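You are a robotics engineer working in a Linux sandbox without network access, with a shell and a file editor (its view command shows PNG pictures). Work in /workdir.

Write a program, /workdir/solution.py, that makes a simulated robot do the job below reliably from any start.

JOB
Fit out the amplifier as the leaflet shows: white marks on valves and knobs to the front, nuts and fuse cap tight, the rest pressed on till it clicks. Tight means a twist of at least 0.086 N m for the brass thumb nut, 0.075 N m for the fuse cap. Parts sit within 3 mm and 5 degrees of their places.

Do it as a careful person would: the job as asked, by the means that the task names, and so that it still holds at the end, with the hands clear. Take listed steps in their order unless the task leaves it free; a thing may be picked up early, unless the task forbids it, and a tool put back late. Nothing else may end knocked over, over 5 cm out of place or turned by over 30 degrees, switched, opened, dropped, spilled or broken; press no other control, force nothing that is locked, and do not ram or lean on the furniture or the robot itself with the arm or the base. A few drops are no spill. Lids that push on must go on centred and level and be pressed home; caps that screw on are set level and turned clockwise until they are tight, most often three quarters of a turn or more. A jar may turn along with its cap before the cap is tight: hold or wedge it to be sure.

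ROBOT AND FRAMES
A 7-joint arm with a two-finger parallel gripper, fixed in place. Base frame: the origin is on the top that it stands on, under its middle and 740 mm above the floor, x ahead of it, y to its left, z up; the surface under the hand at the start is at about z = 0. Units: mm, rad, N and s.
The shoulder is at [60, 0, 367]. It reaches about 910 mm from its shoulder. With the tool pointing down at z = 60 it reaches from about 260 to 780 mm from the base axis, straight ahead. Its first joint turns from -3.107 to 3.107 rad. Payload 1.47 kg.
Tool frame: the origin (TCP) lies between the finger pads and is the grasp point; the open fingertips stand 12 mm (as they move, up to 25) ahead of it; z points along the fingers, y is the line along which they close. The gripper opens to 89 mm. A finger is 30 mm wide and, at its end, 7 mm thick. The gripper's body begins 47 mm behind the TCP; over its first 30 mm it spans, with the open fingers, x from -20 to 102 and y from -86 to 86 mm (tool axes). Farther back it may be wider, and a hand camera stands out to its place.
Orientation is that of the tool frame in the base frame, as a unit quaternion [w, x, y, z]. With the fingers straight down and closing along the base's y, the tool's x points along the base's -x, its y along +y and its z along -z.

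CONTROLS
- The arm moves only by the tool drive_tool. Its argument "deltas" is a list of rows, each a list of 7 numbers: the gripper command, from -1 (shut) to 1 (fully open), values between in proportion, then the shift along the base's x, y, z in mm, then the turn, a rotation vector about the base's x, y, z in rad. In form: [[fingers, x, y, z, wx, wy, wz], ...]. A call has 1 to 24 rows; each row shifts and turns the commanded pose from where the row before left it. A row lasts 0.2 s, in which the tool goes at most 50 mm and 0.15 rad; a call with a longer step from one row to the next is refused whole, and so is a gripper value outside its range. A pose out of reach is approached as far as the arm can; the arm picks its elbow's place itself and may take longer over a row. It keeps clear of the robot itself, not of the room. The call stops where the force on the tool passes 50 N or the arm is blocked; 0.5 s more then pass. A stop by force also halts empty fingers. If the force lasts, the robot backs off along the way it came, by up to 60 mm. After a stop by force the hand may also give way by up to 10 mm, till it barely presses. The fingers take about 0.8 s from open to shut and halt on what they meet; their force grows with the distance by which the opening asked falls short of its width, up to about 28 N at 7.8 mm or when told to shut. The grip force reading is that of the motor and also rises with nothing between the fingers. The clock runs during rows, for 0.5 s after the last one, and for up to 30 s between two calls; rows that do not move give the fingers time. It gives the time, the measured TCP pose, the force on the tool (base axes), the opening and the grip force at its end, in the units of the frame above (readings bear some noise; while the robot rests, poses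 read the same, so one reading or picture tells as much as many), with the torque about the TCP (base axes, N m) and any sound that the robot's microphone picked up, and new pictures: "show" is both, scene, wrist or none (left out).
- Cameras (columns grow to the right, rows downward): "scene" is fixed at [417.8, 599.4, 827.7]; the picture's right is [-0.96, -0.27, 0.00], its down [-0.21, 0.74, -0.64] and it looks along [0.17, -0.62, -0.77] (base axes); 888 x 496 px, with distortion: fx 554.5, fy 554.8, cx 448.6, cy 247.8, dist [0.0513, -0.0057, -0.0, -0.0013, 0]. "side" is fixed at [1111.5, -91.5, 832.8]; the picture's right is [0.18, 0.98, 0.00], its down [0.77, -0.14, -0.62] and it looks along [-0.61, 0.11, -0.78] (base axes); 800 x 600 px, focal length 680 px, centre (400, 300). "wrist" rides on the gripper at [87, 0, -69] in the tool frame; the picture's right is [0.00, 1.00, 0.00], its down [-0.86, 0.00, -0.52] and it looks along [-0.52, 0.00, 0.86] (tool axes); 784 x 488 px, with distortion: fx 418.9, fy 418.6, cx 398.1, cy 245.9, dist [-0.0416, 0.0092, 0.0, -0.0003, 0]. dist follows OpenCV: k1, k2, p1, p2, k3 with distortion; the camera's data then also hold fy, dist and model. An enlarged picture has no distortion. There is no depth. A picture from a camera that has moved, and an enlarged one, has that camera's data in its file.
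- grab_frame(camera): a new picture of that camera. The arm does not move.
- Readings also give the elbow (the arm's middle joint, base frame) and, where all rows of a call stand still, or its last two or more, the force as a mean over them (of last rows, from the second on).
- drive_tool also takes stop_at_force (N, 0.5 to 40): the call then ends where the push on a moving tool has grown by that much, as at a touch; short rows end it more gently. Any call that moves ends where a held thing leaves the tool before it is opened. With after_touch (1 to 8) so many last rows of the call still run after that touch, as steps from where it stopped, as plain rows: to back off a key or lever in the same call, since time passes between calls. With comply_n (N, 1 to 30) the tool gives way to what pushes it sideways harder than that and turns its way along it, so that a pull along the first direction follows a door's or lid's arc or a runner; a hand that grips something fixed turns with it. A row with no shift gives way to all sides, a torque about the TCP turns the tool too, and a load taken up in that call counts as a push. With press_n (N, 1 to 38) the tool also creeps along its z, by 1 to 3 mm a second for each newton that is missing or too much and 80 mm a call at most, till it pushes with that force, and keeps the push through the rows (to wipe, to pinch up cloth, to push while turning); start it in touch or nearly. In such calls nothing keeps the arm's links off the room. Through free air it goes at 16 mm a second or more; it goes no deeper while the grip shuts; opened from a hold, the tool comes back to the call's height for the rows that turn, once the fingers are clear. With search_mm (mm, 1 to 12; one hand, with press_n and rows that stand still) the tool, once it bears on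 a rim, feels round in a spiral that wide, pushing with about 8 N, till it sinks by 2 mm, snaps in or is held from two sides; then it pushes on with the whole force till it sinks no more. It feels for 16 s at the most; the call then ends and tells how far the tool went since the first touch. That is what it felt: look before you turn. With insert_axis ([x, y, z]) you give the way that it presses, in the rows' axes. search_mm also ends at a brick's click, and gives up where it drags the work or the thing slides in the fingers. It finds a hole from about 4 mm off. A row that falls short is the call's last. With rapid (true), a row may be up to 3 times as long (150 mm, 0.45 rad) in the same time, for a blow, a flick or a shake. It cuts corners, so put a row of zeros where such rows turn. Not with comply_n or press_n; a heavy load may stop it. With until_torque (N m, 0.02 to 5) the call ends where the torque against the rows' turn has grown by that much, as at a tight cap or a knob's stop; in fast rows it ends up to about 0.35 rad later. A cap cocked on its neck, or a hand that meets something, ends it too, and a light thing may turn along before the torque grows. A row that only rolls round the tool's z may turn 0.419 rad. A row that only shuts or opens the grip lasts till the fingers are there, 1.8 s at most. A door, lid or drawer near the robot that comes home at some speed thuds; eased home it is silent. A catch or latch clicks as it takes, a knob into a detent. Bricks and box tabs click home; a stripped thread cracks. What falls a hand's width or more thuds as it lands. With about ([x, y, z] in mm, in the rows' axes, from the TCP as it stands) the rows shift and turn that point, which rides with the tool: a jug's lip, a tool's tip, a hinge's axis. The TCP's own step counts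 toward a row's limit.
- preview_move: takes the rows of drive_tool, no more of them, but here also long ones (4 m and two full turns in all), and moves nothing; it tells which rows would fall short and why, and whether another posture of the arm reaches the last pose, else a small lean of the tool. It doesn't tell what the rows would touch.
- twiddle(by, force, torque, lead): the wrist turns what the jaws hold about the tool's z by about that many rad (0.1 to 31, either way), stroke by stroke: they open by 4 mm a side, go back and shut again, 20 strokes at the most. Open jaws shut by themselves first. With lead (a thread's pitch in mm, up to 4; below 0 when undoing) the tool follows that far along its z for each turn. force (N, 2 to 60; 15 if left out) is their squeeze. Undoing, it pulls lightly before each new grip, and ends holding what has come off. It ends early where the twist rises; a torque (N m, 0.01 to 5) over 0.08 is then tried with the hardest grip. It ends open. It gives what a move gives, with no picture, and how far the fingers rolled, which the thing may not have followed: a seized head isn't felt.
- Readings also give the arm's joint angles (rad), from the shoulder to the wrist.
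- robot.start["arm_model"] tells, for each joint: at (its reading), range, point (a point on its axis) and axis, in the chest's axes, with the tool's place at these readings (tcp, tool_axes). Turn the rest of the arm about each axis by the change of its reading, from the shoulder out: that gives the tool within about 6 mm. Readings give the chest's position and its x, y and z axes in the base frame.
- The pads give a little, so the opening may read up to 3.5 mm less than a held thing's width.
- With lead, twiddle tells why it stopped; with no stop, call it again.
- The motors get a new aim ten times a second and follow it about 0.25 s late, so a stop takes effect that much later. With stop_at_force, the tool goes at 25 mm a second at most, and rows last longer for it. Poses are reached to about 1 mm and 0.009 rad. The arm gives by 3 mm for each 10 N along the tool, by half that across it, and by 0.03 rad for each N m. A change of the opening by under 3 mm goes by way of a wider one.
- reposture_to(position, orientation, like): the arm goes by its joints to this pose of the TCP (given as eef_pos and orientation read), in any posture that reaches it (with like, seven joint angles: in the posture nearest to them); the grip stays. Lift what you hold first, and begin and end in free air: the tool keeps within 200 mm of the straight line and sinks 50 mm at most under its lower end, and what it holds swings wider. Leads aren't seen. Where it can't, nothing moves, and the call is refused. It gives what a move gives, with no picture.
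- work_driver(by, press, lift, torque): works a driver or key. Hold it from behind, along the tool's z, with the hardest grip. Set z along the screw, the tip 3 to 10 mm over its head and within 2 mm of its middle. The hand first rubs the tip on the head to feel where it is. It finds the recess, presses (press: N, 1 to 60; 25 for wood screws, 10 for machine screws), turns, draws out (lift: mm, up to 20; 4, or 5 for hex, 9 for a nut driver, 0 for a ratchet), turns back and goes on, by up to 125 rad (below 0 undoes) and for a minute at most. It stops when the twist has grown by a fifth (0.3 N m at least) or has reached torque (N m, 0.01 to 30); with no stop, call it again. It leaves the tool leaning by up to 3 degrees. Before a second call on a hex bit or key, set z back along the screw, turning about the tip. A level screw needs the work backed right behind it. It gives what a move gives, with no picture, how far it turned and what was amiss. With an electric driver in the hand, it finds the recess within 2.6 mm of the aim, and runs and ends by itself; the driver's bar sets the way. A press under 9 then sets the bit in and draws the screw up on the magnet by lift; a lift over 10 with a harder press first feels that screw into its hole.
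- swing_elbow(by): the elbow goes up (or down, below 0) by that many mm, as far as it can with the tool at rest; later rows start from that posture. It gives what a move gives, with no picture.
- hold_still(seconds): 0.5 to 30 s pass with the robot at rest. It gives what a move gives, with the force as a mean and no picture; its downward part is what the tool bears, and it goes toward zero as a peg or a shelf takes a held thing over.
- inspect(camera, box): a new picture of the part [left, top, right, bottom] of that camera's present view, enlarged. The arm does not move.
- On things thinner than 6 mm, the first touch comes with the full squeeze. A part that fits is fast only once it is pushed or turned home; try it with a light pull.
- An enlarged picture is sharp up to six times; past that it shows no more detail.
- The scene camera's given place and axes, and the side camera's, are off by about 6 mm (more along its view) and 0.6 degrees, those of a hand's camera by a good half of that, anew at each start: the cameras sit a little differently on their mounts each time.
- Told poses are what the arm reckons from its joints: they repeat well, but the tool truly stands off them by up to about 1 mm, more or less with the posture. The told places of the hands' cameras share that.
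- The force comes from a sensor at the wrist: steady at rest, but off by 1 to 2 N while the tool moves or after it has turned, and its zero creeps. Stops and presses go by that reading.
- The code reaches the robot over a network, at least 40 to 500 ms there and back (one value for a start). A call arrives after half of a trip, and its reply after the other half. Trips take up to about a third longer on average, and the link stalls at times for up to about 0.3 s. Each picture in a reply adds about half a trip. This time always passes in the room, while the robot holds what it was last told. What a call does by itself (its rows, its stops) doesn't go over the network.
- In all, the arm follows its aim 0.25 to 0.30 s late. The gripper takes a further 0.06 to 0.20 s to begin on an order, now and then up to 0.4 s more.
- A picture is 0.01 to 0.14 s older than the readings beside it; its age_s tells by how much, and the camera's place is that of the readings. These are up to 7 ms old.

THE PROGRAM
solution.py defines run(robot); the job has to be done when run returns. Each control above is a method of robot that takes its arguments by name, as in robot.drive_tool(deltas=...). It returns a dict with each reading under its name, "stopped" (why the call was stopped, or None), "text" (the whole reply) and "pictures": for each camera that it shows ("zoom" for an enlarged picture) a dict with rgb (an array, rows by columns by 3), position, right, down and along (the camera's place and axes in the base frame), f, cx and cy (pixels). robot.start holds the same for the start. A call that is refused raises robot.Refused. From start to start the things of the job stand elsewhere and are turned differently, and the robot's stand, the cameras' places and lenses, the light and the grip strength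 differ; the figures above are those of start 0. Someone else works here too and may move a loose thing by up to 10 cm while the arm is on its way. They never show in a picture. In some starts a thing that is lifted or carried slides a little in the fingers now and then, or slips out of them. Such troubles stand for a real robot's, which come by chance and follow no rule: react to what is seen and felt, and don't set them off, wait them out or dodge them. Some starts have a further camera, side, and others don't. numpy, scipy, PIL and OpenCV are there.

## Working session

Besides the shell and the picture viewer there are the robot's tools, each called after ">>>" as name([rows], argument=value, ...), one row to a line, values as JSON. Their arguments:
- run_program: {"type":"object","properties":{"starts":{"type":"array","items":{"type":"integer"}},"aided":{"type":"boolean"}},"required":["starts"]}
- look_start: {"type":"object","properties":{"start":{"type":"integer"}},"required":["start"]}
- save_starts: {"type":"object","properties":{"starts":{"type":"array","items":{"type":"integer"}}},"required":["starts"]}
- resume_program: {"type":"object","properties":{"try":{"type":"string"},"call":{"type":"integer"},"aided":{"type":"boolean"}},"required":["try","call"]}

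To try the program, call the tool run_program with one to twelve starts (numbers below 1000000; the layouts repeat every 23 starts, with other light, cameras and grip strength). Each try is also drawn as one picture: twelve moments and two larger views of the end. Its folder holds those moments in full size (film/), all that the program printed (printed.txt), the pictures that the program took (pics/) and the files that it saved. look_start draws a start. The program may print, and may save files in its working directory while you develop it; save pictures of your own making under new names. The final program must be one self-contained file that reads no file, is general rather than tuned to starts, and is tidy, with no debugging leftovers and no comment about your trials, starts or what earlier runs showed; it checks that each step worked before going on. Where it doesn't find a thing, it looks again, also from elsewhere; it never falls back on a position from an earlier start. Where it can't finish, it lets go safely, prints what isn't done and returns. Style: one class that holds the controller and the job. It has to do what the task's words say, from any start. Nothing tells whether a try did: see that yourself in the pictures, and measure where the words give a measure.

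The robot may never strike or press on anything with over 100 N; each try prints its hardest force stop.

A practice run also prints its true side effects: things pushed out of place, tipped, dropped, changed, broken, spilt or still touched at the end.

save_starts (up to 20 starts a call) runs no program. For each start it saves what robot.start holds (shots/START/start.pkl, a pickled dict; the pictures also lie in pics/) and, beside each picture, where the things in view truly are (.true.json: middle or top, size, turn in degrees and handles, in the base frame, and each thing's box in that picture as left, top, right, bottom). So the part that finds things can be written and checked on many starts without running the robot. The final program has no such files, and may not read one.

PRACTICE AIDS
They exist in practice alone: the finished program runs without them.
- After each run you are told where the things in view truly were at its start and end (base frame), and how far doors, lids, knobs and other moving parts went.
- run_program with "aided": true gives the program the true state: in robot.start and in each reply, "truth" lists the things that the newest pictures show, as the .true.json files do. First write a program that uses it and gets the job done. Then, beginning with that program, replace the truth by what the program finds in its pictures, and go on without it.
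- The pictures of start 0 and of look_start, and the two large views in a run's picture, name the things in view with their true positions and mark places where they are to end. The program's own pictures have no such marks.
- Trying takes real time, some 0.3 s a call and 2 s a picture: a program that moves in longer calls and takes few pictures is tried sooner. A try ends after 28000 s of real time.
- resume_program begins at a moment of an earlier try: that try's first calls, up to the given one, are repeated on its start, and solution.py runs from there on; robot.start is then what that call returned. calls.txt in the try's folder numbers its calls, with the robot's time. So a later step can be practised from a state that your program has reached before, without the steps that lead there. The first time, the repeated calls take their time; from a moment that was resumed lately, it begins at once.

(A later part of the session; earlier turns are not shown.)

>>> run_program(starts=[7,8,9,10,11,12,14,15,16,17], aided=true)

```text
start 7: the program ran to its end; ended at 981 s after 665 calls; force stops 0; side effects: none; picture: runs/019_start7/film.png
truly, at the start (base frame, mm): transformer cover middle [583.0, -215.0, 36.0], turned 138.0 degrees; long fuse middle [711.0, -74.0, 28.0], turned 135.0 degrees; brass thumb nut middle [640.0, -279.0, 19.0], turned 135.0 degrees; blue can capacitor middle [297.0, 64.0, 36.0], turned 135.0 degrees; small valve middle [636.0, -148.0, 53.0], turned 170.0 degrees; large valve middle [687.0, -199.0, 64.0], turned 114.0 degrees; valve guard middle [750.0, -254.0, 50.0], turned 135.0 degrees; brass thumb nut middle [679.0, -318.0, 19.0], turned 135.0 degrees; blue can capacitor middle [244.0, 117.0, 36.0],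 turned 135.0 degrees; small valve middle [368.0, 120.0, 53.0], turned 85.0 degrees; large valve middle [317.0, 171.0, 64.0], turned 165.0 degrees; valve guard middle [262.0, 233.0, 50.0], turned 135.0 degrees; fuse cap middle [757.0, -120.0, 24.0], turned 135.0 degrees; red lamp lens middle [803.0, -166.0, 20.0], turned 135.0 degrees; large volume knob middle [435.0, 202.0, 22.0], turned 175.0 degrees; small input knob middle [382.0, 255.0, 21.0], turned 110.0 degrees
truly, at the end (base frame, mm): transformer cover middle [457.0, -58.0, 86.0], turned 135.0 degrees; brass thumb nut middle [472.0, -75.0, 116.0], turned -132.0 degrees; blue can capacitor middle [520.0, -123.0, 86.0], turned 135.0 degrees; small valve middle [523.0, -37.0, 103.0], turned 135.0 degrees; large valve middle [564.0, -79.0, 114.0], turned 135.0 degrees; valve guard middle [564.0, -79.0, 100.0], turned -115.0 degrees; brass thumb nut middle [441.0, -44.0, 116.0], turned -136.0 degrees; blue can capacitor middle [393.0, 4.0, 86.0], turned 105.0 degrees; small valve middle [479.0, 7.0, 103.0], turned 135.0 degrees; large valve middle [437.0, 48.0, 114.0], turned 136.0 degrees; valve guard middle [437.0, 48.0, 100.0], turned 85.0 degrees; fuse cap middle [607.0, -45.0, 86.0], turned 155.0 degrees; red lamp lens middle [576.0, -14.0, 70.0], turned -6.0 degrees; large volume knob middle [539.0, 23.0, 75.0], turned 135.0 degrees; small input knob middle [489.0, 72.0, 74.0], turned 135.0 degrees; amplifier chassis middle [495.0, -21.0, 65.0], turned 135.0 degrees
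real 1212 wall 53 fitted 16

start 8: the program ran to its end; ended at 990 s after 667 calls; force stops 0; side effects: none; picture: runs/019_start8/film.png
truly, at the start (base frame, mm): transformer cover middle [583.0, -215.0, 36.0], turned 138.0 degrees; long fuse middle [711.0, -74.0, 28.0], turned 135.0 degrees; brass thumb nut middle [640.0, -279.0, 19.0], turned 135.0 degrees; blue can capacitor middle [297.0, 64.0, 36.0], turned 135.0 degrees; small valve middle [636.0, -148.0, 53.0], turned 170.0 degrees; large valve middle [687.0, -199.0, 64.0], turned 114.0 degrees; valve guard middle [750.0, -254.0, 50.0], turned 135.0 degrees; brass thumb nut middle [679.0, -318.0, 19.0], turned 135.0 degrees; blue can capacitor middle [244.0, 117.0, 36.0], turned 135.0 degrees; small valve middle [368.0, 120.0, 53.0], turned 85.0 degrees; large valve middle [317.0, 171.0, 64.0], turned 165.0 degrees; valve guard middle [262.0, 233.0, 50.0], turned 135.0 degrees; fuse cap middle [757.0, -120.0, 24.0], turned 135.0 degrees; red lamp lens middle [803.0, -166.0, 20.0], turned 135.0 degrees; large volume knob middle [435.0, 202.0, 22.0], turned 175.0 degrees; small input knob middle [382.0, 255.0, 21.0], turned 110.0 degrees
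truly, at the end (base frame, mm): transformer cover middle [456.0, -59.0, 86.0], turned 135.0 degrees; long fuse middle [607.0, -44.0, 78.0], turned 135.0 degrees; brass thumb nut middle [472.0, -75.0, 116.0], turned -136.0 degrees; blue can capacitor middle [521.0, -123.0, 86.0], turned 135.0 degrees; small valve middle [523.0, -37.0, 103.0], turned 135.0 degrees; large valve middle [564.0, -79.0, 114.0], turned 135.0 degrees; valve guard middle [564.0, -79.0, 100.0], turned 155.0 degrees; brass thumb nut middle [441.0, -44.0, 116.0], turned -144.0 degrees; blue can capacitor middle [393.0, 4.0, 86.0], turned 105.0 degrees; small valve middle [479.0, 7.0, 103.0], turned 135.0 degrees; large valve middle [437.0, 48.0, 114.0], turned 136.0 degrees; valve guard middle [437.0, 48.0, 100.0], turned 85.0 degrees; fuse cap middle [607.0, -45.0, 86.0], turned 155.0 degrees; red lamp lens middle [576.0, -14.0, 70.0], turned -7.0 degrees; large volume knob middle [539.0, 23.0, 75.0], turned 135.0 degrees; small input knob middle [489.0, 72.0, 74.0], turned 138.0 degrees
real 1279 wall 46 fitted 16

start 9: the program ran to its end; ended at 911 s after 661 calls; force stops 0; side effects: none; picture: runs/019_start9/film.png
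truly, at the start (base frame, mm): transformer cover middle [583.0, -215.0, 36.0], turned 138.0 degrees; long fuse middle [711.0, -74.0, 28.0], turned 135.0 degrees; brass thumb nut middle [640.0, -279.0, 19.0], turned 135.0 degrees; blue can capacitor middle [297.0, 64.0, 36.0], turned 135.0 degrees; small valve middle [636.0, -148.0, 53.0], turned 170.0 degrees; large valve middle [687.0, -199.0, 64.0], turned 114.0 degrees; valve guard middle [750.0, -254.0, 50.0], turned 135.0 degrees; brass thumb nut middle [679.0, -318.0, 19.0], turned 135.0 degrees; blue can capacitor middle [244.0, 117.0, 36.0], turned 135.0 degrees; small valve middle [368.0, 120.0, 53.0], turned 85.0 degrees; large valve middle [317.0, 171.0, 64.0], turned 165.0 degrees; valve guard middle [262.0, 233.0, 50.0], turned 135.0 degrees; fuse cap middle [757.0, -120.0, 24.0], turned 135.0 degrees; red lamp lens middle [803.0, -166.0, 20.0], turned 135.0 degrees; large volume knob middle [435.0, 202.0, 22.0], turned 175.0 degrees; small input knob middle [382.0, 255.0, 21.0], turned 110.0 degrees
truly, at the end (base frame, mm): transformer cover middle [458.0, -59.0, 86.0], turned 135.0 degrees; long fuse middle [607.0, -45.0, 78.0], turned 125.0 degrees; brass thumb nut middle [472.0, -75.0, 116.0], turned -137.0 degrees; blue can capacitor middle [521.0, -123.0, 86.0], turned 135.0 degrees; small valve middle [523.0, -37.0, 103.0], turned 135.0 degrees; large valve middle [564.0, -79.0, 114.0], turned 135.0 degrees; valve guard middle [564.0, -79.0, 100.0], turned 145.0 degrees; brass thumb nut middle [441.0, -44.0, 116.0], turned -155.0 degrees; blue can capacitor middle [393.0, 4.0, 86.0], turned 105.0 degrees; small valve middle [479.0, 7.0, 103.0], turned 135.0 degrees; large valve middle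 [437.0, 48.0, 114.0], turned 135.0 degrees; valve guard middle [437.0, 48.0, 100.0], turned -175.0 degrees; fuse cap middle [607.0, -45.0, 86.0], turned 155.0 degrees; red lamp lens middle [576.0, -14.0, 70.0], turned -5.0 degrees; large volume knob middle [539.0, 23.0, 75.0], turned 135.0 degrees; small input knob middle [489.0, 72.0, 74.0], turned 134.0 degrees
real 1119 wall 46 fitted 16

start 10: the program ran to its end; ended at 1249 s after 1125 calls; force stops 0; side effects: none; picture: runs/019_start10/film.png
truly, at the start (base frame, mm): transformer cover middle [583.0, -215.0, 36.0], turned 138.0 degrees; long fuse middle [711.0, -74.0, 28.0], turned 135.0 degrees; brass thumb nut middle [640.0, -279.0, 19.0], turned 135.0 degrees; blue can capacitor middle [297.0, 64.0, 36.0], turned 135.0 degrees; small valve middle [636.0, -148.0, 53.0], turned 170.0 degrees; large valve middle [687.0, -199.0, 64.0], turned 114.0 degrees; valve guard middle [750.0, -254.0, 50.0], turned 135.0 degrees; brass thumb nut middle [679.0, -318.0, 19.0], turned 135.0 degrees; blue can capacitor middle [244.0, 117.0, 36.0], turned 135.0 degrees; small valve middle [368.0, 120.0, 53.0], turned 85.0 degrees; large valve middle [317.0, 171.0, 64.0], turned 165.0 degrees; valve guard middle [262.0, 233.0, 50.0], turned 135.0 degrees; fuse cap middle [757.0, -120.0, 24.0], turned 135.0 degrees; red lamp lens middle [803.0, -166.0, 20.0], turned 135.0 degrees; large volume knob middle [435.0, 202.0, 22.0], turned 175.0 degrees; small input knob middle [382.0, 255.0, 21.0], turned 110.0 degrees
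truly, at the end (base frame, mm): transformer cover middle [458.0, -60.0, 86.0], turned 135.0 degrees; long fuse middle [607.0, -45.0, 78.0], turned 135.0 degrees; brass thumb nut middle [472.0, -75.0, 116.0], turned -136.0 degrees; blue can capacitor middle [521.0, -123.0, 86.0], turned 135.0 degrees; small valve middle [523.0, -37.0, 103.0], turned 135.0 degrees; large valve middle [564.0, -79.0, 114.0], turned 135.0 degrees; valve guard middle [564.0, -79.0, 100.0], turned 155.0 degrees; brass thumb nut middle [441.0, -44.0, 116.0], turned -144.0 degrees; blue can capacitor middle [393.0, 4.0, 87.0], turned 106.0 degrees; small valve middle [479.0, 6.0, 103.0], turned 135.0 degrees; large valve middle [437.0, 48.0, 114.0], turned 137.0 degrees; valve guard middle [437.0, 48.0, 100.0], turned -175.0 degrees; fuse cap middle [607.0, -45.0, 86.0], turned 154.0 degrees; red lamp lens middle [576.0, -14.0, 70.0], turned -7.0 degrees; large volume knob middle [539.0, 23.0, 75.0], turned 135.0 degrees; small input knob middle [489.0, 72.0, 74.0], turned 135.0 degrees
real 1681 wall 21 fitted 16

start 11: the program ran to its end; ended at 812 s after 561 calls; force stops 0; side effects: amp can0 is still touched; picture: runs/019_start11/film.png
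truly, at the start (base frame, mm): transformer cover middle [583.0, -215.0, 36.0], turned 138.0 degrees; long fuse middle [711.0, -74.0, 28.0], turned 135.0 degrees; brass thumb nut middle [640.0, -279.0, 19.0], turned 135.0 degrees; blue can capacitor middle [297.0, 64.0, 36.0], turned 135.0 degrees; small valve middle [636.0, -148.0, 53.0], turned 170.0 degrees; large valve middle [687.0, -199.0, 64.0], turned 114.0 degrees; valve guard middle [750.0, -254.0, 50.0], turned 135.0 degrees; brass thumb nut middle [679.0, -318.0, 19.0], turned 135.0 degrees; blue can capacitor middle [244.0, 117.0, 36.0], turned 135.0 degrees; small valve middle [368.0, 120.0, 53.0], turned 85.0 degrees; large valve middle [317.0, 171.0, 64.0], turned 165.0 degrees; valve guard middle [262.0, 233.0, 50.0], turned 135.0 degrees; fuse cap middle [757.0, -120.0, 24.0], turned 135.0 degrees; red lamp lens middle [803.0, -166.0, 20.0], turned 135.0 degrees; large volume knob middle [435.0, 202.0, 22.0], turned 175.0 degrees; small input knob middle [382.0, 255.0, 21.0], turned 110.0 degrees
truly, at the end (base frame, mm): transformer cover middle [458.0, -59.0, 86.0], turned 135.0 degrees; long fuse middle [711.0, -74.0, 28.0], turned 135.0 degrees; brass thumb nut middle [468.0, -40.0, 118.0], turned 19.0 degrees; blue can capacitor middle [523.0, -122.0, 95.0], turned 134.0 degrees; small valve middle [636.0, -148.0, 53.0], turned 170.0 degrees; large valve middle [687.0, -199.0, 64.0], turned 114.0 degrees; valve guard middle [750.0, -254.0, 50.0], turned 135.0 degrees; brass thumb nut middle [472.0, -75.0, 116.0], turned -160.0 degrees; blue can capacitor middle [244.0, 117.0, 36.0], turned 135.0 degrees; small valve middle [368.0, 120.0, 53.0], turned 85.0 degrees; large valve middle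 [317.0, 171.0, 64.0], turned 165.0 degrees; valve guard middle [262.0, 233.0, 50.0], turned 135.0 degrees; fuse cap middle [757.0, -120.0, 24.0], turned 135.0 degrees; red lamp lens middle [803.0, -166.0, 20.0], turned 135.0 degrees; large volume knob middle [435.0, 202.0, 22.0], turned 175.0 degrees; small input knob middle [382.0, 255.0, 21.0], turned 110.0 degrees
real 1052 wall 30 fitted 2

start 12: the program ran to its end; ended at 1773 s after 1790 calls; force stops 0; side effects: none; picture: runs/019_start12/film.png
truly, at the start (base frame, mm): transformer cover middle [583.0, -215.0, 36.0], turned 138.0 degrees; long fuse middle [711.0, -74.0, 28.0], turned 135.0 degrees; brass thumb nut middle [640.0, -279.0, 19.0], turned 135.0 degrees; blue can capacitor middle [297.0, 64.0, 36.0], turned 135.0 degrees; small valve middle [636.0, -148.0, 53.0], turned 170.0 degrees; large valve middle [687.0, -199.0, 64.0], turned 114.0 degrees; valve guard middle [750.0, -254.0, 50.0], turned 135.0 degrees; brass thumb nut middle [679.0, -318.0, 19.0], turned 135.0 degrees; blue can capacitor middle [244.0, 117.0, 36.0], turned 135.0 degrees; small valve middle [368.0, 120.0, 53.0], turned 85.0 degrees; large valve middle [317.0, 171.0, 64.0], turned 165.0 degrees; valve guard middle [262.0, 233.0, 50.0], turned 135.0 degrees; fuse cap middle [757.0, -120.0, 24.0], turned 135.0 degrees; red lamp lens middle [803.0, -166.0, 20.0], turned 135.0 degrees; large volume knob middle [435.0, 202.0, 22.0], turned 175.0 degrees; small input knob middle [382.0, 255.0, 21.0], turned 110.0 degrees
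truly, at the end (base frame, mm): transformer cover middle [458.0, -59.0, 86.0], turned 135.0 degrees; brass thumb nut middle [472.0, -75.0, 116.0], turned -127.0 degrees; blue can capacitor middle [319.0, 132.0, 36.0], turned 137.0 degrees; small valve middle [523.0, -37.0, 103.0], turned 135.0 degrees; large valve middle [564.0, -79.0, 114.0], turned 135.0 degrees; valve guard middle [564.0, -79.0, 100.0], turned 145.0 degrees; brass thumb nut middle [441.0, -44.0, 116.0], turned -139.0 degrees; blue can capacitor middle [244.0, 117.0, 36.0], turned 135.0 degrees; small valve middle [479.0, 7.0, 103.0], turned 135.0 degrees; large valve middle [437.0, 48.0, 114.0], turned 135.0 degrees; valve guard middle [437.0, 48.0, 100.0], turned 85.0 degrees; fuse cap middle [607.0, -45.0, 86.0], turned 155.0 degrees; red lamp lens middle [576.0, -14.0, 70.0], turned -7.0 degrees; large volume knob middle [539.0, 23.0, 75.0], turned 135.0 degrees; small input knob middle [489.0, 72.0, 74.0], turned 136.0 degrees; amplifier chassis middle [495.0, -21.0, 65.0], turned 135.0 degrees
real 2636 wall 44 fitted 14

start 14: the program ran to its end; ended at 759 s after 511 calls; force stops 0; side effects: none; picture: runs/019_start14/film.png
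truly, at the start (base frame, mm): transformer cover middle [583.0, -215.0, 36.0], turned 138.0 degrees; long fuse middle [711.0, -74.0, 28.0], turned 135.0 degrees; brass thumb nut middle [640.0, -279.0, 19.0], turned 135.0 degrees; blue can capacitor middle [297.0, 64.0, 36.0], turned 135.0 degrees; small valve middle [636.0, -148.0, 53.0], turned 170.0 degrees; large valve middle [687.0, -199.0, 64.0], turned 114.0 degrees; valve guard middle [750.0, -254.0, 50.0], turned 135.0 degrees; brass thumb nut middle [679.0, -318.0, 19.0], turned 135.0 degrees; blue can capacitor middle [244.0, 117.0, 36.0], turned 135.0 degrees; small valve middle [368.0, 120.0, 53.0], turned 85.0 degrees; large valve middle [317.0, 171.0, 64.0], turned 165.0 degrees; valve guard middle [262.0, 233.0, 50.0], turned 135.0 degrees; fuse cap middle [757.0, -120.0, 24.0], turned 135.0 degrees; red lamp lens middle [803.0, -166.0, 20.0], turned 135.0 degrees; large volume knob middle [435.0, 202.0, 22.0], turned 175.0 degrees; small input knob middle [382.0, 255.0, 21.0], turned 110.0 degrees
truly, at the end (base frame, mm): transformer cover middle [628.0, -229.0, 36.0], turned 136.0 degrees; long fuse middle [607.0, -45.0, 78.0], turned 125.0 degrees; brass thumb nut middle [640.0, -279.0, 19.0], turned 134.0 degrees; blue can capacitor middle [520.0, -123.0, 87.0], turned 135.0 degrees; small valve middle [522.0, -37.0, 103.0], turned 135.0 degrees; large valve middle [564.0, -79.0, 114.0], turned 135.0 degrees; valve guard middle [564.0, -79.0, 100.0], turned 154.0 degrees; brass thumb nut middle [679.0, -318.0, 19.0], turned 135.0 degrees; blue can capacitor middle [393.0, 4.0, 86.0], turned 105.0 degrees; small valve middle [479.0, 6.0, 103.0], turned 135.0 degrees; large valve middle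 [437.0, 48.0, 114.0], turned 136.0 degrees; valve guard middle [437.0, 48.0, 100.0], turned 85.0 degrees; fuse cap middle [607.0, -45.0, 86.0], turned 155.0 degrees; red lamp lens middle [576.0, -14.0, 70.0], turned -6.0 degrees; large volume knob middle [539.0, 23.0, 75.0], turned 135.0 degrees; small input knob middle [489.0, 72.0, 74.0], turned 135.0 degrees
real 898 wall 31 fitted 13

start 15: the program ran to its end; ended at 896 s after 662 calls; force stops 0; side effects: none; picture: runs/019_start15/film.png
truly, at the start (base frame, mm): transformer cover middle [583.0, -215.0, 36.0], turned 138.0 degrees; long fuse middle [711.0, -74.0, 28.0], turned 135.0 degrees; brass thumb nut middle [640.0, -279.0, 19.0], turned 135.0 degrees; blue can capacitor middle [297.0, 64.0, 36.0], turned 135.0 degrees; small valve middle [636.0, -148.0, 53.0], turned 170.0 degrees; large valve middle [687.0, -199.0, 64.0], turned 114.0 degrees; valve guard middle [750.0, -254.0, 50.0], turned 135.0 degrees; brass thumb nut middle [679.0, -318.0, 19.0], turned 135.0 degrees; blue can capacitor middle [244.0, 117.0, 36.0], turned 135.0 degrees; small valve middle [368.0, 120.0, 53.0], turned 85.0 degrees; large valve middle [317.0, 171.0, 64.0], turned 165.0 degrees; valve guard middle [262.0, 233.0, 50.0], turned 135.0 degrees; fuse cap middle [757.0, -120.0, 24.0], turned 135.0 degrees; red lamp lens middle [803.0, -166.0, 20.0], turned 135.0 degrees; large volume knob middle [435.0, 202.0, 22.0], turned 175.0 degrees; small input knob middle [382.0, 255.0, 21.0], turned 110.0 degrees
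truly, at the end (base frame, mm): transformer cover middle [457.0, -59.0, 86.0], turned 135.0 degrees; long fuse middle [607.0, -45.0, 78.0], turned 125.0 degrees; brass thumb nut middle [473.0, -75.0, 116.0], turned -139.0 degrees; blue can capacitor middle [521.0, -123.0, 86.0], turned 135.0 degrees; small valve middle [523.0, -37.0, 103.0], turned 135.0 degrees; large valve middle [564.0, -79.0, 114.0], turned 134.0 degrees; valve guard middle [564.0, -79.0, 100.0], turned 155.0 degrees; brass thumb nut middle [441.0, -44.0, 116.0], turned -147.0 degrees; blue can capacitor middle [393.0, 5.0, 86.0], turned 105.0 degrees; small valve middle [479.0, 7.0, 103.0], turned 135.0 degrees; large valve middle [437.0, 48.0, 114.0], turned 137.0 degrees; valve guard middle [437.0, 48.0, 100.0], turned 95.0 degrees; fuse cap middle [607.0, -45.0, 86.0], turned 155.0 degrees; red lamp lens middle [576.0, -14.0, 70.0], turned -8.0 degrees; large volume knob middle [539.0, 23.0, 75.0], turned 135.0 degrees; small input knob middle [489.0, 72.0, 74.0], turned 136.0 degrees
real 1129 wall 40 fitted 16

start 16: the program ran to its end; ended at 838 s after 625 calls; force stops 0; side effects: amp jewel is still touched; picture: runs/019_start16/film.png
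truly, at the start (base frame, mm): transformer cover middle [583.0, -215.0, 36.0], turned 138.0 degrees; long fuse middle [711.0, -74.0, 28.0], turned 135.0 degrees; brass thumb nut middle [640.0, -279.0, 19.0], turned 135.0 degrees; blue can capacitor middle [297.0, 64.0, 36.0], turned 135.0 degrees; small valve middle [636.0, -148.0, 53.0], turned 170.0 degrees; large valve middle [687.0, -199.0, 64.0], turned 114.0 degrees; valve guard middle [750.0, -254.0, 50.0], turned 135.0 degrees; brass thumb nut middle [679.0, -318.0, 19.0], turned 135.0 degrees; blue can capacitor middle [244.0, 117.0, 36.0], turned 135.0 degrees; small valve middle [368.0, 120.0, 53.0], turned 85.0 degrees; large valve middle [317.0, 171.0, 64.0], turned 165.0 degrees; valve guard middle [262.0, 233.0, 50.0], turned 135.0 degrees; fuse cap middle [757.0, -120.0, 24.0], turned 135.0 degrees; red lamp lens middle [803.0, -166.0, 20.0], turned 135.0 degrees; large volume knob middle [435.0, 202.0, 22.0], turned 175.0 degrees; small input knob middle [382.0, 255.0, 21.0], turned 110.0 degrees
truly, at the end (base frame, mm): transformer cover middle [457.0, -60.0, 86.0], turned 135.0 degrees; long fuse middle [607.0, -45.0, 78.0], turned 125.0 degrees; brass thumb nut middle [472.0, -75.0, 116.0], turned 116.0 degrees; blue can capacitor middle [520.0, -123.0, 86.0], turned 135.0 degrees; small valve middle [522.0, -37.0, 103.0], turned 135.0 degrees; large valve middle [564.0, -79.0, 114.0], turned 134.0 degrees; valve guard middle [564.0, -79.0, 100.0], turned 155.0 degrees; brass thumb nut middle [441.0, -44.0, 116.0], turned -145.0 degrees; blue can capacitor middle [393.0, 4.0, 86.0], turned 106.0 degrees; small valve middle [479.0, 6.0, 103.0], turned 135.0 degrees; large valve middle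 [437.0, 48.0, 114.0], turned 137.0 degrees; valve guard middle [437.0, 48.0, 100.0], turned 85.0 degrees; fuse cap middle [607.0, -45.0, 86.0], turned 155.0 degrees; red lamp lens middle [802.0, -166.0, 42.0], turned 134.0 degrees; large volume knob middle [435.0, 202.0, 22.0], turned 175.0 degrees; small input knob middle [382.0, 255.0, 21.0], turned 110.0 degrees
real 1078 wall 44 fitted 13

start 17: the program ran to its end; ended at 1061 s after 745 calls; force stops 0; side effects: none; picture: runs/019_start17/film.png
truly, at the start (base frame, mm): transformer cover middle [583.0, -215.0, 36.0], turned 138.0 degrees; long fuse middle [711.0, -74.0, 28.0], turned 135.0 degrees; brass thumb nut middle [640.0, -279.0, 19.0], turned 135.0 degrees; blue can capacitor middle [297.0, 64.0, 36.0], turned 135.0 degrees; small valve middle [636.0, -148.0, 53.0], turned 170.0 degrees; large valve middle [687.0, -199.0, 64.0], turned 114.0 degrees; valve guard middle [750.0, -254.0, 50.0], turned 135.0 degrees; brass thumb nut middle [679.0, -318.0, 19.0], turned 135.0 degrees; blue can capacitor middle [244.0, 117.0, 36.0], turned 135.0 degrees; small valve middle [368.0, 120.0, 53.0], turned 85.0 degrees; large valve middle [317.0, 171.0, 64.0], turned 165.0 degrees; valve guard middle [262.0, 233.0, 50.0], turned 135.0 degrees; fuse cap middle [757.0, -120.0, 24.0], turned 135.0 degrees; red lamp lens middle [803.0, -166.0, 20.0], turned 135.0 degrees; large volume knob middle [435.0, 202.0, 22.0], turned 175.0 degrees; small input knob middle [382.0, 255.0, 21.0], turned 110.0 degrees
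truly, at the end (base frame, mm): transformer cover middle [456.0, -58.0, 86.0], turned 135.0 degrees; long fuse middle [606.0, -45.0, 78.0], turned 125.0 degrees; brass thumb nut middle [472.0, -75.0, 116.0], turned 97.0 degrees; blue can capacitor middle [520.0, -123.0, 86.0], turned 135.0 degrees; small valve middle [522.0, -37.0, 103.0], turned 135.0 degrees; large valve middle [564.0, -79.0, 114.0], turned 134.0 degrees; valve guard middle [564.0, -79.0, 100.0], turned -115.0 degrees; brass thumb nut middle [441.0, -44.0, 116.0], turned -147.0 degrees; blue can capacitor middle [393.0, 4.0, 87.0], turned 105.0 degrees; small valve middle [479.0, 7.0, 103.0], turned 135.0 degrees; large valve middle [437.0, 48.0, 114.0], turned 136.0 degrees; valve guard middle [437.0, 48.0, 100.0], turned 85.0 degrees; fuse cap middle [606.0, -45.0, 86.0], turned -158.0 degrees; red lamp lens middle [575.0, -14.0, 70.0], turned -8.0 degrees; large volume knob middle [539.0, 23.0, 75.0], turned 135.0 degrees; small input knob middle [489.0, 72.0, 74.0], turned 134.0 degrees
real 1371 wall 21 fitted 16
```

```bash
cd /workdir && cat > brief.sh <<'E'
#!/bin/bash
# unusual lines of the logs
for f in "$@"; do echo "=== $f"; grep -v -E "^   (lower|grasp|pressed)|^   hold.*fit \[0\. |seat \(|  BA|snap|out of reach|cal \[|tighten 0\.(1[3-9]|[2-9])" $f/log.txt | awk '/ == /{h=$0; next} {if(h){print h; h=""} print}' | cut -c1-${W:-210}; done
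E
chmod +x brief.sh; ./brief.sh runs/019_start{7,8,9,10,15,17,16,11}
```

```text
=== runs/019_start7
[34 t56] survey (1, -1) nut(-285,88 0.83) nut(-340,88 0.80) fc(-255,-107 0.80) cap(200,88 0.79) le(-320,-107 0.79) cap(275,88 0.79) lk(200,-107 0.77) lv(-262,-2 0.75) gu(-345,-7 0.73) sk(275,-107 0.71) gu(345,-
[136 t236] == brass thumb nut [22. 62. 47.]
   hold [ 1.75 -0.17 27.86] tilt [-89.74   0.41  -0.08] op 17.9 fit [1.   0.84 0.89 2.67] true-est [-1.63  0.68  0.94] yaw 0.2
      ## 9, -0.113, 0.475, -2.538] | elbow: [135.9, -23.1, 653.9] | joints allow a turn about the tool's z of: [5.585, -0.524] | the tool went since the first touch: [-0.4, -0.4, -3.0] | chest position: [-0.2, 
      # 158 t 268.5 the tool went since the first touch: [-0.4, -0.4, -3.0]
      # 158 t 268.5 stopped in row 2: it sank and bears again, or is held from two sides; the commanded pose is now the measured one
[272 t453] == small valve [-31.  -0.   0.]
   hold [-0.57 -0.1  62.73] tilt [-72.9   -0.42   0.35] op 27.2 fit [ 0.    0.71  0.42 22.55] true-est [ 0.68  0.49 -1.12] yaw -0.3
[312 t512] == small valve [31.  0.  0.]
   hold [ 0.24 -0.34 62.82] tilt [-90.04  -0.11   0.12] op 28.5 fit [ 0.    0.72  0.57 22.89] true-est [-0.59 -0.36 -1.13] yaw 0.1
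[451 t710] == fuse [-96. -54.   0.]
   hold [ 0.07  0.06 47.79] tilt [-89.99  -0.33  -0.02] op 6.1 fit [ 0.    0.9   0.75 10.21] true-est [ 0.25 -1.05 -0.79] yaw 0.2
[597 t886] == lamp lens [-52. -54.   0.]
   hold [-6.81  0.11 29.7 ] tilt [-140.23  -13.81   -0.03] op 16.8 fit [ 0.    0.83  0.64 13.49] true-est [ 0.82 -0.47 -1.62] yaw 0.1
[643 t949] == small knob [ 70. -54.   3.]
real 1212 wall 53 fitted 16
=== runs/019_start8
[34 t56] survey (1, -1) nut(-285,88 0.83) nut(-340,88 0.80) cap(275,88 0.80) cap(200,88 0.79) lk(200,-107 0.79) le(-320,-107 0.79) fc(-255,-107 0.78) lv(-262,-2 0.76) gu(-345,-7 0.71) sk(275,-107 0.70) gu(345,-
[144 t243] == brass thumb nut [22. 62. 47.]
   hold [ 1.17 -0.09 28.76] tilt [-90.1    0.38   0.11] op 18.0 fit [1.   0.85 0.88 1.54] true-est [-1.48 -0.13  1.24] yaw -0.1
      ## 473, 2.567, -0.087, 0.48, -2.594] | elbow: [136.1, -23.1, 654.0] | joints allow a turn about the tool's z of: [5.76, -0.524] | the tool went since the first touch: [-0.1, -0.3, -3.4] | chest position: 
      # 165 t 278.3 the tool went since the first touch: [-0.1, -0.3, -3.4]
      # 165 t 278.3 stopped in row 2: it sank and bears again, or is held from two sides; the commanded pose is now the measured one
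[261 t436] == capacitor [90. 62.  0.]
      ## _force: 0.0 | joint angles: [0.122, -0.082, 0.597, 3.101, 0.435, 0.117, -1.025] | elbow: [76.0, 31.9, 663.1] | joints allow a turn about the tool's z of: [0.0, -2.269] | chest position: [0.1, -0.2, 367
      # 266 t 444.4 stopped in row 5: the arm was blocked (arm near the robot's body); the commanded pose is now the measured one
the fingers met something on the way down to the capacitor
   TROUBLE at [274.99  87.59  22.51] time: 444.4 | eef_pos: [244.1, 117.4, 84.0] | orientation: [
[275 t456] survey (np.float64(1.0),) lk(200,-107 0.79) cap(275,88 0.79) le(-320,-107 0.79) fc(-255,-107 0.78) lv(-262,-2 0.76) gu(-345,-7 0.71) sk(275,-107 0.70) gu(345,-7 0.69) sv(-190,-2 0.69) lv(262,-2 0.68)
[301 t495] == small valve [-31.  -0.   0.]
   hold [-0.44 -0.04 62.7 ] tilt [-72.87  -0.05  -0.01] op 27.1 fit [ 0.    0.64  0.45 23.58] true-est [-0.01  0.09 -0.8 ] yaw -0.1
[331 t537] == small valve [31. -0.  0.]
   hold [-0.6  -0.07 62.83] tilt [-89.83  -0.39  -0.01] op 28.3 fit [ 0.    0.72  0.51 23.01] true-est [ 0.53  0.22 -0.53] yaw -0.1
[591 t885] == lamp lens [-52. -54.   0.]
   hold [-6.06 -0.05 30.65] tilt [-140.13  -13.53   -0.26] op 16.8 fit [ 0.    0.93  0.62 13.25] true-est [ 0.81  0.06 -0.95] yaw -1.0
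[635 t947] == small knob [ 70. -54.   3.]
      ##  0.414, -0.302] | elbow: [212.9, -4.1, 622.0] | joints allow a turn about the tool's z of: [4.363, -3.316] | the tool went since the first touch: [-0.9, -0.7, -9.3] | chest position: [0.1, -0.2, 367.0]
      # 660 t 979.1 the tool went since the first touch: [-0.9, -0.7, -9.3]
      # 660 t 979.1 stopped in row 2: it sank and bears again, or is held from two sides; the commanded pose is now the measured one
real 1279 wall 46 fitted 16
=== runs/019_start9
[35 t56] survey (1, -1) nut(-284,87 0.84) nut(-339,87 0.81) cap(275,88 0.80) cap(200,88 0.80) fc(-254,-108 0.80) le(-319,-108 0.79) lk(200,-107 0.79) lv(-261,-3 0.76) gu(-347,-8 0.74) sv(-190,-3 0.70) lv(262,-2
[57 t94] == brass thumb nut [-22.  62.  47.]
   hold [ 1.25  0.19 28.84] tilt [-110.03    0.04   -0.09] op 17.3 fit [1.   0.8  0.87 1.72] true-est [-0.5  -0.22  1.16] yaw 0.2
      ## 25, 2.442, -0.068, 0.518, -2.498] | elbow: [158.0, -31.0, 646.0] | joints allow a turn about the tool's z of: [5.76, -1.222] | the tool went since the first touch: [-0.1, -0.2, -0.5] | chest position: 
      # 80 t 127.4 the tool went since the first touch: [-0.1, -0.2, -0.5]
      # 80 t 127.4 stopped in row 2: it sank and bears again, or is held from two sides; the commanded pose is now the measured one
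[280 t427] == small valve [-31.  -0.   0.]
   hold [ 0.34  0.3  62.74] tilt [-72.35   0.13  -0.28] op 27.1 fit [ 0.    0.69  0.5  22.25] true-est [1.35 1.12 0.15] yaw 0.4
[318 t481] == small valve [31. -0.  0.]
   hold [-0.26 -0.15 62.58] tilt [-90.32  -0.39   0.03] op 28.3 fit [ 0.    0.71  0.54 22.28] true-est [-0.02 -0.87  0.32] yaw 0.1
[376 t556] == large valve [90. -0.  0.]
   hold [ 0.68  0.29 69.52] tilt [-39.67  -0.74  -0.2 ] op 31.9 fit [1.   0.68 0.7  2.18] true-est [-0.83 -0.06  2.47] yaw -0.5
[441 t648] == fuse [-96. -54.   0.]
   hold [ 0.21 -0.39 46.95] tilt [-90.08  -0.24  -0.02] op 6.5 fit [ 0.    0.92  0.63 11.25] true-est [ 0.71 -1.07  0.75] yaw 0.1
[635 t879] == small knob [ 70. -54.   3.]
real 1119 wall 46 fitted 16
=== runs/019_start10
[33 t48] survey (1, -1) nut(-285,89 0.83) nut(-340,89 0.79) cap(199,88 0.79) cap(274,88 0.77) lk(199,-107 0.76) le(-320,-105 0.76) fc(-256,-106 0.75) gu(-345,-6 0.74) lv(-263,-1 0.70) gu(344,-7 0.68) sk(274,-10
[57 t87] == brass thumb nut [-22.  62.  47.]
[235 t286]   tighten 0.050
[269 t317]   tighten 0.045
[305 t350]   tighten 0.035
[329 t372] == brass thumb nut [22. 62. 47.]
[511 t570]   tighten 0.040
[543 t598]   tighten 0.035
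[576 t630]   tighten 0.040
[610 t660]   tighten 0.040
[642 t688]   tighten 0.045
[679 t723]   tighten 0.075
[721 t767] == capacitor [90. 62.  0.]
      ##  0.267, 2.735, -0.019, 0.34, -0.796] | elbow: [135.1, -6.0, 654.9] | joints allow a turn about the tool's z of: [3.84, -2.269] | the tool went since the first touch: [0.0, -0.9, -4.2] | chest position:
      # 746 t 801.6 the tool went since the first touch: [0.0, -0.9, -4.2]
      # 746 t 801.6 stopped in row 2: it sank and bears again, or is held from two sides; the commanded pose is now the measured one
[750 t806] == small valve [-31.  -0.   0.]
   hold [ 0.15 -0.1  63.52] tilt [-72.69  -0.22  -0.22] op 27.2 fit [ 0.    0.65  0.38 21.37] true-est [-0.02  0.35 -1.52] yaw 0.0
[784 t853] == small valve [31. -0.  0.]
   hold [-0.39 -0.22 62.92] tilt [-90.19  -0.21  -0.04] op 28.4 fit [ 0.    0.69  0.48 22.36] true-est [ 0.07  0.77 -1.22] yaw -0.1
[916 t1017] == fuse [-96. -54.   0.]
   hold [ 0.14 -0.26 47.84] tilt [-90.25   0.2    0.33] op 6.4 fit [ 0.    0.92  0.71 19.4 ] true-est [ 0.41  0.46 -1.44] yaw -0.0
   hold [ 0.27 -0.4  47.86] tilt [-90.25   0.01   0.31] op 6.4 fit [ 0.    0.92  0.57 11.05] true-est [ 0.14 -0.01 -0.76] yaw -0.0
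[1078 t1190] == large knob [  0. -54.   3.]
      # 1101 t 1220.1 the tool went since the first touch: [-0.5, 0.2, -9.3]
      # 1101 t 1220.1 stopped in row 2: it sank and bears again, or is held from two sides; the commanded pose is now the measured one
[1104 t1223] == small knob [ 70. -54.   3.]
real 1681 wall 21 fitted 16
=== runs/019_start15
[33 t50] survey (1, -1) nut(-285,87 0.84) nut(-340,87 0.80) fc(-255,-108 0.80) le(-320,-108 0.80) cap(275,87 0.78) cap(200,88 0.78) lk(201,-108 0.75) lv(-262,-3 0.75) gu(-345,-7 0.73) sk(274,-108 0.72) sv(-190,
[265 t400] == capacitor [90. 62.  0.]
      ## asp_force: 0.0 | joint angles: [0.108, -0.08, 0.595, 3.098, 0.4, 0.122, -1.005] | elbow: [77.2, 31.1, 662.9] | joints allow a turn about the tool's z of: [0.0, -2.269] | chest position: [-0.2, 0.1, 367
      # 270 t 407.6 stopped in row 5: the arm was blocked (arm near the robot's body); the commanded pose is now the measured one
the fingers met something on the way down to the capacitor
   TROUBLE at [274.35  87.39  22.91] time: 407.6 | eef_pos: [245.3, 117.1, 83.8] | orientation: [
[279 t418] survey (np.float64(1.0),) fc(-255,-108 0.80) le(-320,-108 0.80) cap(275,87 0.79) lk(200,-107 0.76) lv(-262,-3 0.75) gu(-345,-7 0.73) sv(-190,-3 0.71) gu(345,-7 0.71) sk(275,-107 0.71) lv(262,-2 0.70)
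[279 t418] == capacitor [90. 62.  0.]
      ## 8, 0.33, -0.675] | elbow: [131.1, -2.0, 656.0] | joints allow a turn about the tool's z of: [3.665, -2.443] | the tool went since the first touch: [-0.6, 1.0, -1.7] | chest position: [-0.2, 0.1, 367.0]
      # 301 t 451.7 the tool went since the first touch: [-0.6, 1.0, -1.7]
      # 301 t 451.7 stopped in row 2: it sank and bears again, or is held from two sides; the commanded pose is now the measured one
[306 t458] == small valve [-31.   0.   0.]
   hold [ 0.1   0.36 62.96] tilt [-72.73  -0.28   0.01] op 27.3 fit [ 0.    0.71  0.31 18.87] true-est [ 0.1  -0.59 -1.06] yaw 0.2
[333 t493] == small valve [31.  0.  0.]
   hold [-0.45  0.44 62.88] tilt [-89.61  -0.36  -0.08] op 28.3 fit [ 0.    0.76  0.5  23.08] true-est [ 0.08  0.11 -1.08] yaw -0.0
[596 t813] == lamp lens [-52. -54.   0.]
   hold [-6.43  0.15 29.94] tilt [-140.13  -13.46   -0.13] op 16.8 fit [ 0.    0.84  0.62 10.81] true-est [ 1.4  -0.58 -1.84] yaw -0.9
[641 t869] == small knob [ 70. -54.   3.]
      # 657 t 890.2 the tool went since the first touch: [-1.3, -0.6, -9.7]
      # 657 t 890.2 stopped in row 2: it sank and bears again, or is held from two sides; the commanded pose is now the measured one
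real 1129 wall 40 fitted 16
=== runs/019_start17
[34 t56] survey (1, -1) nut(-285,87 0.84) cap(200,88 0.81) nut(-340,87 0.81) cap(275,88 0.80) fc(-255,-107 0.80) le(-320,-107 0.79) lk(201,-107 0.79) lv(-262,-2 0.77) sv(-190,-3 0.72) gu(345,-7 0.71) sk(276,-10
[54 t95] == brass thumb nut [-22.  62.  47.]
   hold [-3.69 -0.09 33.5 ] tilt [-109.97   -2.6     0.14] op 17.2 fit [1.   0.77 0.81 4.73] true-est [ 3.79 -0.2  -5.  ] yaw -0.8
[175 t280] == brass thumb nut [22. 62. 47.]
[250 t394]   tighten 0.005
[315 t488] == capacitor [90. 62.  0.]
      # 340 t 531.5 the tool went since the first touch: [-0.4, -1.0, -4.7]
      # 340 t 531.5 stopped in row 2: it sank and bears again, or is held from two sides; the commanded pose is now the measured one
[343 t535] == small valve [-31.   0.   0.]
   hold [-0.42  0.02 62.98] tilt [-73.02  -0.37  -0.09] op 27.1 fit [ 0.    0.78  0.43 21.76] true-est [ 0.27 -0.08 -1.48] yaw 0.0
[373 t575] == small valve [31. -0.  0.]
   hold [ 0.01 -0.02 62.19] tilt [-90.03  -0.29  -0.09] op 28.4 fit [ 0.    0.68  0.49 22.22] true-est [-0.95 -0.11 -1.39] yaw 0.0
[521 t783] == fuse cap [-96. -54.  12.]
   !! ELSEWHERE [524 t787] ['take', 'approach', 'sight'] {'name': 'fuse cap', 'centre': [744.0, -175.0, 24.0], 'yaw': 164.0, 'tilt': 0, 'foot_top_z': [12.0, 36.0]} [-284.88  -59.36  -36.72]
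the fuse cap is no longer where it was
   TROUBLE at [-254.91 -107.34   14.18] 2.61 times; it has an f, cx and cy of its own
[532 t797] survey (np.float64(-1.0),) fc(-285,-60 0.79) lk(201,-107 0.79) le(-320,-107 0.79) sk(276,-107 0.70)
[668 t959] == lamp lens [-52. -54.   0.]
   hold [-6.3   0.21 29.33] tilt [-140.15  -14.07   -0.2 ] op 16.8 fit [ 0.    0.75  0.63 11.22] true-est [ 1.24  0.28 -1.84] yaw -2.0
[715 t1024] == small knob [ 70. -54.   3.]
real 1371 wall 21 fitted 16
=== runs/019_start16
[33 t50] survey (1, -1) cap(200,88 0.78) cap(275,88 0.77) lk(200,-107 0.76) le(-320,-106 0.74) nut(-285,89 0.74) nut(-340,88 0.73) fc(-255,-106 0.72) gu(-345,-6 0.71) gu(345,-8 0.67) sk(275,-107 0.67) lv(-262,-
[61 t95] == brass thumb nut [-22.  62.  47.]
   hold [-3.11 -0.04 32.39] tilt [-110.27   -2.58    0.44] op 17.2 fit [1.   0.73 0.79 3.26] true-est [ 3.    0.49 -2.59] yaw -1.0
[153 t231] == brass thumb nut [22. 62. 47.]
   hold [ 0.93  0.11 28.74] tilt [-90.19   0.62   0.22] op 18.2 fit [1.   0.85 0.92 1.99] true-est [-0.94 -0.87  0.46] yaw 0.0
      ## 6, -0.106, 0.492, -2.573] | elbow: [136.1, -25.0, 653.9] | joints allow a turn about the tool's z of: [5.585, -0.524] | the tool went since the first touch: [-0.1, 0.1, -2.9] | chest position: [-0.1, -
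      # 170 t 258.5 the tool went since the first touch: [-0.1, 0.1, -2.9]
      # 170 t 258.5 stopped in row 2: it sank and bears again, or is held from two sides; the commanded pose is now the measured one
[272 t408] == capacitor [90. 62.  0.]
      ## p_force: 0.0 | joint angles: [0.122, -0.079, 0.593, 3.1, 0.433, 0.119, -1.028] | elbow: [77.0, 32.0, 662.9] | joints allow a turn about the tool's z of: [0.0, -2.443] | chest position: [-0.1, -0.1, 367
      # 278 t 417.1 stopped in row 5: the arm was blocked (arm near the robot's body); the commanded pose is now the measured one
the fingers met something on the way down to the capacitor
   TROUBLE at [275.69  86.46  22.61] time: 417.1 | eef_pos: [244.4, 117.5, 83.7] | orientation: [
[287 t428] survey (np.float64(1.0),) cap(275,87 0.76) lk(200,-108 0.75) le(-320,-106 0.74) fc(-255,-106 0.72) gu(-345,-6 0.71) sk(275,-107 0.67) lv(-262,-1 0.66) gu(345,-8 0.65) sv(-190,-1 0.63) lv(262,-2 0.62)
[312 t460] == small valve [-31.   0.   0.]
   hold [-1.5   0.41 62.81] tilt [-72.32  -0.47   0.18] op 27.1 fit [ 0.    0.67  0.41 21.19] true-est [ 0.18 -0.72 -1.81] yaw 0.5
[346 t501] == small valve [31.  0.  0.]
   hold [ 0.18  0.07 62.99] tilt [-89.76  -0.18   0.07] op 28.4 fit [ 0.    0.67  0.43 21.29] true-est [-0.08 -0.24 -1.49] yaw -0.2
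[461 t659] == fuse [-96. -54.   0.]
   hold [-0.32  0.41 47.71] tilt [-90.19  -0.29  -0.1 ] op 5.9 fit [ 0.    0.91  0.73 23.57] true-est [-0.13 -0.53 -0.71] yaw -0.1
   hold [-0.74  0.33 47.67] tilt [-90.19  -0.1   -0.12] op 5.9 fit [ 0.    0.81  0.57 10.77] true-est [ 0.58 -0.73 -0.47] yaw -0.4
[614 t826] == lamp lens [-52. -54.   0.]
   hold [-6.48  0.43 28.1 ] tilt [-139.96  -14.13    0.02] op 16.8 fit [1.   0.66 0.87 2.56] true-est [-0.04 -0.46 -0.25] yaw -1.1
there is no room to set the lamp lens down
real 1078 wall 44 fitted 13
=== runs/019_start11
[33 t57] survey (1, -1) nut(-285,88 0.83) nut(-340,88 0.79) cap(200,88 0.79) le(-320,-107 0.79) fc(-255,-107 0.78) cap(275,88 0.77) lk(200,-107 0.77) gu(-345,-7 0.74) lv(-262,-2 0.74) gu(345,-7 0.70) sv(-190,-2
[60 t103] == brass thumb nut [-22.  62.  47.]
   hold [-3.17  0.09 31.7 ] tilt [-110.08   -3.56   -0.09] op 17.1 fit [1.   0.78 0.84 3.2 ] true-est [ 2.01 -0.03 -3.51] yaw -1.4
the brass thumb nut is not on its thread
   TROUBLE at [-22.28  61.79  82.84] time: 151.0 | eef_pos: [473.0, -74.4, 143.5] | orientation: 
   !! ELSEWHERE [101 t160] ['scan'] {'name': 'brass thumb nut', 'centre': [469.0, -45.0, 118.0], 'yaw': 34.0, 'tilt': 90, 'foot_top_z': [106.0, 130.0]} [ 1.29 43.77 57.34]
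[129 t217] survey (np.float64(-1.0),) nut(-340,88 0.83) gu(-345,-7 0.83) le(-320,-107 0.81) cap(200,87 0.79) cap(275,87 0.78) fc(-255,-107 0.78) lk(200,-107 0.77) lv(-262,-2 0.74) gu(345,-7 0.70) sk(275,-107 0.
[129 t217] == brass thumb nut [-22.  62.  47.]
[256 t393]   tighten 0.040
[296 t436]   tighten 0.040
[338 t483]   tighten 0.035
[374 t522]   tighten 0.035
[411 t561]   tighten 0.050
[444 t600]   tighten 0.045
   !! ELSEWHERE [473 t632] ['check_seat'] {'name': 'brass thumb nut', 'centre': [468.0, -40.0, 118.0], 'yaw': 19.0, 'tilt': 90, 'foot_top_z': [106.0, 130.0]} [ 5.53 40.93 57.34]
[473 t632] == brass thumb nut [22. 62. 47.]
no brass thumb nut was found
   TROUBLE at [-21.93  61.72  98.94] 3.70 times; it has an f, cx and cy of its own
[505 t701] survey (np.float64(-1.0),) gu(-344,-7 0.82) le(-320,-107 0.81) cap(200,87 0.79) fc(-255,-107 0.78) cap(275,87 0.78) lk(200,-107 0.77) lv(-262,-2 0.73) sk(275,-107 0.71) gu(345,-7 0.70) sv(-190,-2 0.6
[505 t701] == brass thumb nut [22. 62. 47.]
no brass thumb nut was found
   TROUBLE at [-139.08  -41.86  226.94] 0.96 times; it has an f, cx and cy of its own
[537 t769] survey (np.float64(-1.0),) gu(-345,-7 0.82) le(-320,-107 0.81) cap(200,87 0.79) cap(275,88 0.78) lk(200,-107 0.78) fc(-255,-107 0.77) lv(-262,-2 0.74) sk(275,-107 0.71) gu(345,-7 0.70) sv(-190,-2 0.6
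[537 t769] == capacitor [-90.  62.   0.]
   hold [-3.56  0.26 57.72] tilt [-90.12  -1.77  -0.05] op 30.0 fit [ 1.    0.39  0.61 11.42] true-est [ 1.43  0.14 -2.54] yaw -0.3
the capacitor does not go home
real 1052 wall 30 fitted 2
```

```bash
cd /workdir && W=170 ./brief.sh runs/019_start{12,14} | head -70
```

```text
=== runs/019_start12
[33 t47] survey (1, -1) nut(-285,88 0.84) nut(-340,88 0.80) cap(200,88 0.78) le(-320,-107 0.77) lk(200,-107 0.77) cap(275,88 0.77) fc(-255,-107 0.75) lv(-262,-2 0.72) gu(
[55 t85] == brass thumb nut [-22.  62.  47.]
[302 t332]   tighten 0.065
[329 t356]   tighten 0.090
[356 t380]   tighten 0.080
[384 t403]   tighten 0.065
[411 t426]   tighten 0.085
[439 t450]   tighten 0.070
[467 t474]   tighten 0.080
[494 t497]   tighten 0.070
[525 t522]   tighten 0.075
[552 t546]   tighten 0.085
[579 t571]   tighten 0.070
[606 t594]   tighten 0.075
[638 t623]   tighten 0.065
[668 t649] == brass thumb nut [22. 62. 47.]
[921 t900]   tighten 0.080
[948 t923]   tighten 0.070
[976 t947]   tighten 0.080
[1003 t969]   tighten 0.070
[1031 t995]   tighten 0.080
[1062 t1021]   tighten 0.065
[1089 t1044]   tighten 0.075
[1117 t1067]   tighten 0.070
[1148 t1093]   tighten 0.070
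[1180 t1120]   tighten 0.090
[1208 t1144]   tighten 0.095
[1238 t1168]   tighten 0.070
[1270 t1195]   tighten 0.070
[1300 t1219] == capacitor [-90.  62.   0.]
   !! ELSEWHERE [1302 t1222] ['take', 'approach', 'sight'] {'name': 'blue can capacitor', 'centre': [319.0, 132.0, 36.0], 'yaw': 137.0, 'tilt': 0, 'foot_top_z': [12.0, 60
the capacitor is no longer where it was
   TROUBLE at [199.54  88.14  37.59] 2.16 times; it has an f, cx and cy of its own
[1310 t1231] survey (np.float64(1.0),) cap(275,88 0.78) le(-320,-107 0.77) lk(200,-107 0.77) fc(-255,-107 0.75) lv(-262,-2 0.72) gu(-345,-7 0.71) cap(233,24 0.70) sk(275,
[1310 t1231] == capacitor [-90.  62.   0.]
there is no room to take the capacitor
   TROUBLE at [361.35 -59.47 216.99] 1.08 times; it has an f, cx and cy of its own
[1319 t1244] survey (np.float64(1.0),) cap(275,88 0.78) le(-320,-107 0.77) lk(200,-107 0.77) fc(-255,-107 0.75) lv(-262,-2 0.72) gu(-345,-7 0.71) cap(233,24 0.70) gu(345,
[1319 t1244] == capacitor [90. 62.  0.]
there is no room to take the capacitor
   TROUBLE at [361.42 -57.85 216.99] 1.07 times; it has an f, cx and cy of its own
[1327 t1256] survey (np.float64(1.0),) cap(275,88 0.78) le(-320,-107 0.77) lk(200,-107 0.77) fc(-255,-107 0.75) lv(-262,-2 0.72) gu(-345,-7 0.71) cap(233,24 0.71) gu(345,
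[1327 t1256] == capacitor [90. 62.  0.]
there is no room to take the capacitor
   TROUBLE at [360.65 -58.77 216.89] 1.08 times; it has an f, cx and cy of its own
[1335 t1268] survey (np.float64(1.0),) cap(275,88 0.78) le(-320,-107 0.77) lk(200,-107 0.77) fc(-255,-107 0.75) lv(-262,-2 0.72) gu(-345,-7 0.71) cap(233,24 0.71) sk(275,
[1335 t1268] == small valve [-31.   0.   0.]
   hold [-0.31 -0.   62.65] tilt [-72.88  -0.28  -0.13] op 27.2 fit [ 0.    0.71  0.47 23.22] true-est [ 0.85 -0.16 -1.75] yaw -0.0
[1371 t1321] == small valve [31. -0.  0.]
   hold [-0.31 -0.38 62.78] tilt [-90.18  -0.69   0.13] op 28.3 fit [ 0.    0.68  0.54 23.72] true-est [-0.21  0.55 -1.08] yaw -0.0
[1521 t1500] == fuse cap [-96. -54.  12.]
[1594 t1570]   tighten 0.040
[1635 t1607]   tighten 0.055
[1662 t1630]   tighten 0.035
[1713 t1683] == lamp lens [-52. -54.   0.]
   hold [-6.52  0.06 29.43] tilt [-139.84  -13.89   -0.03] op 16.7 fit [ 0.    0.9   0.61 10.4 ] true-est [ 0.26 -0.43 -0.69] yaw -2.0
   hold [-6.49  0.14 29.33] tilt [-139.84  -13.8    -0.03] op 16.7 fit [ 0.    0.88  0.57 10.09] true-est [ 0.01  0.5  -0.96] yaw -1.2
[1764 t1743] == small knob [ 70. -54.   3.]
real 2636 wall 44 fitted 14
=== runs/019_start14
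[33 t56] survey (1, -1) nut(-284,89 0.84) nut(-339,89 0.81) le(-319,-105 0.79) cap(199,88 0.79) cap(274,88 0.77) lk(199,-106 0.77) fc(-254,-105 0.77) gu(-344,-6 0.75) lv(
[33 t56] == transformer cover [-0. 62.  0.]
   !! ELSEWHERE [35 t67] ['take', 'approach', 'sight'] {'name': 'transformer cover', 'centre': [613.0, -221.0, 36.0], 'yaw': 138.0, 'tilt': 0, 'foot_top_z': [12.0, 59.0]}
the transformer cover is no longer where it was
   TROUBLE at [-200.06   84.11   29.7 ] 1.64 times; it has an f, cx and cy of its own
[43 t78] survey (np.float64(-1.0),) nut(-284,89 0.84) nut(-339,89 0.81) le(-319,-105 0.79) cap(199,88 0.79) cap(274,88 0.77) lk(199,-106 0.77) fc(-254,-105 0.76) lv(-261,
[43 t78] == transformer cover [-0. 62.  0.]
   hold [-1.21 -0.43 60.95] tilt [90.37 -0.02 -0.1 ] op 69.9 fit [ 1.    0.26  0.67 17.38] true-est [-0.48 -0.82 -0.16] yaw -0.0
      ## 0.0, 0.0] | opening: 0.0 | grasp_force: 22.5 | joint angles: [0.049, 0.632, -0.525, 1.651, 0.365, 0.962, 1.695] | elbow: [271.0, -15.9, 577.1] | joints allow a t
```

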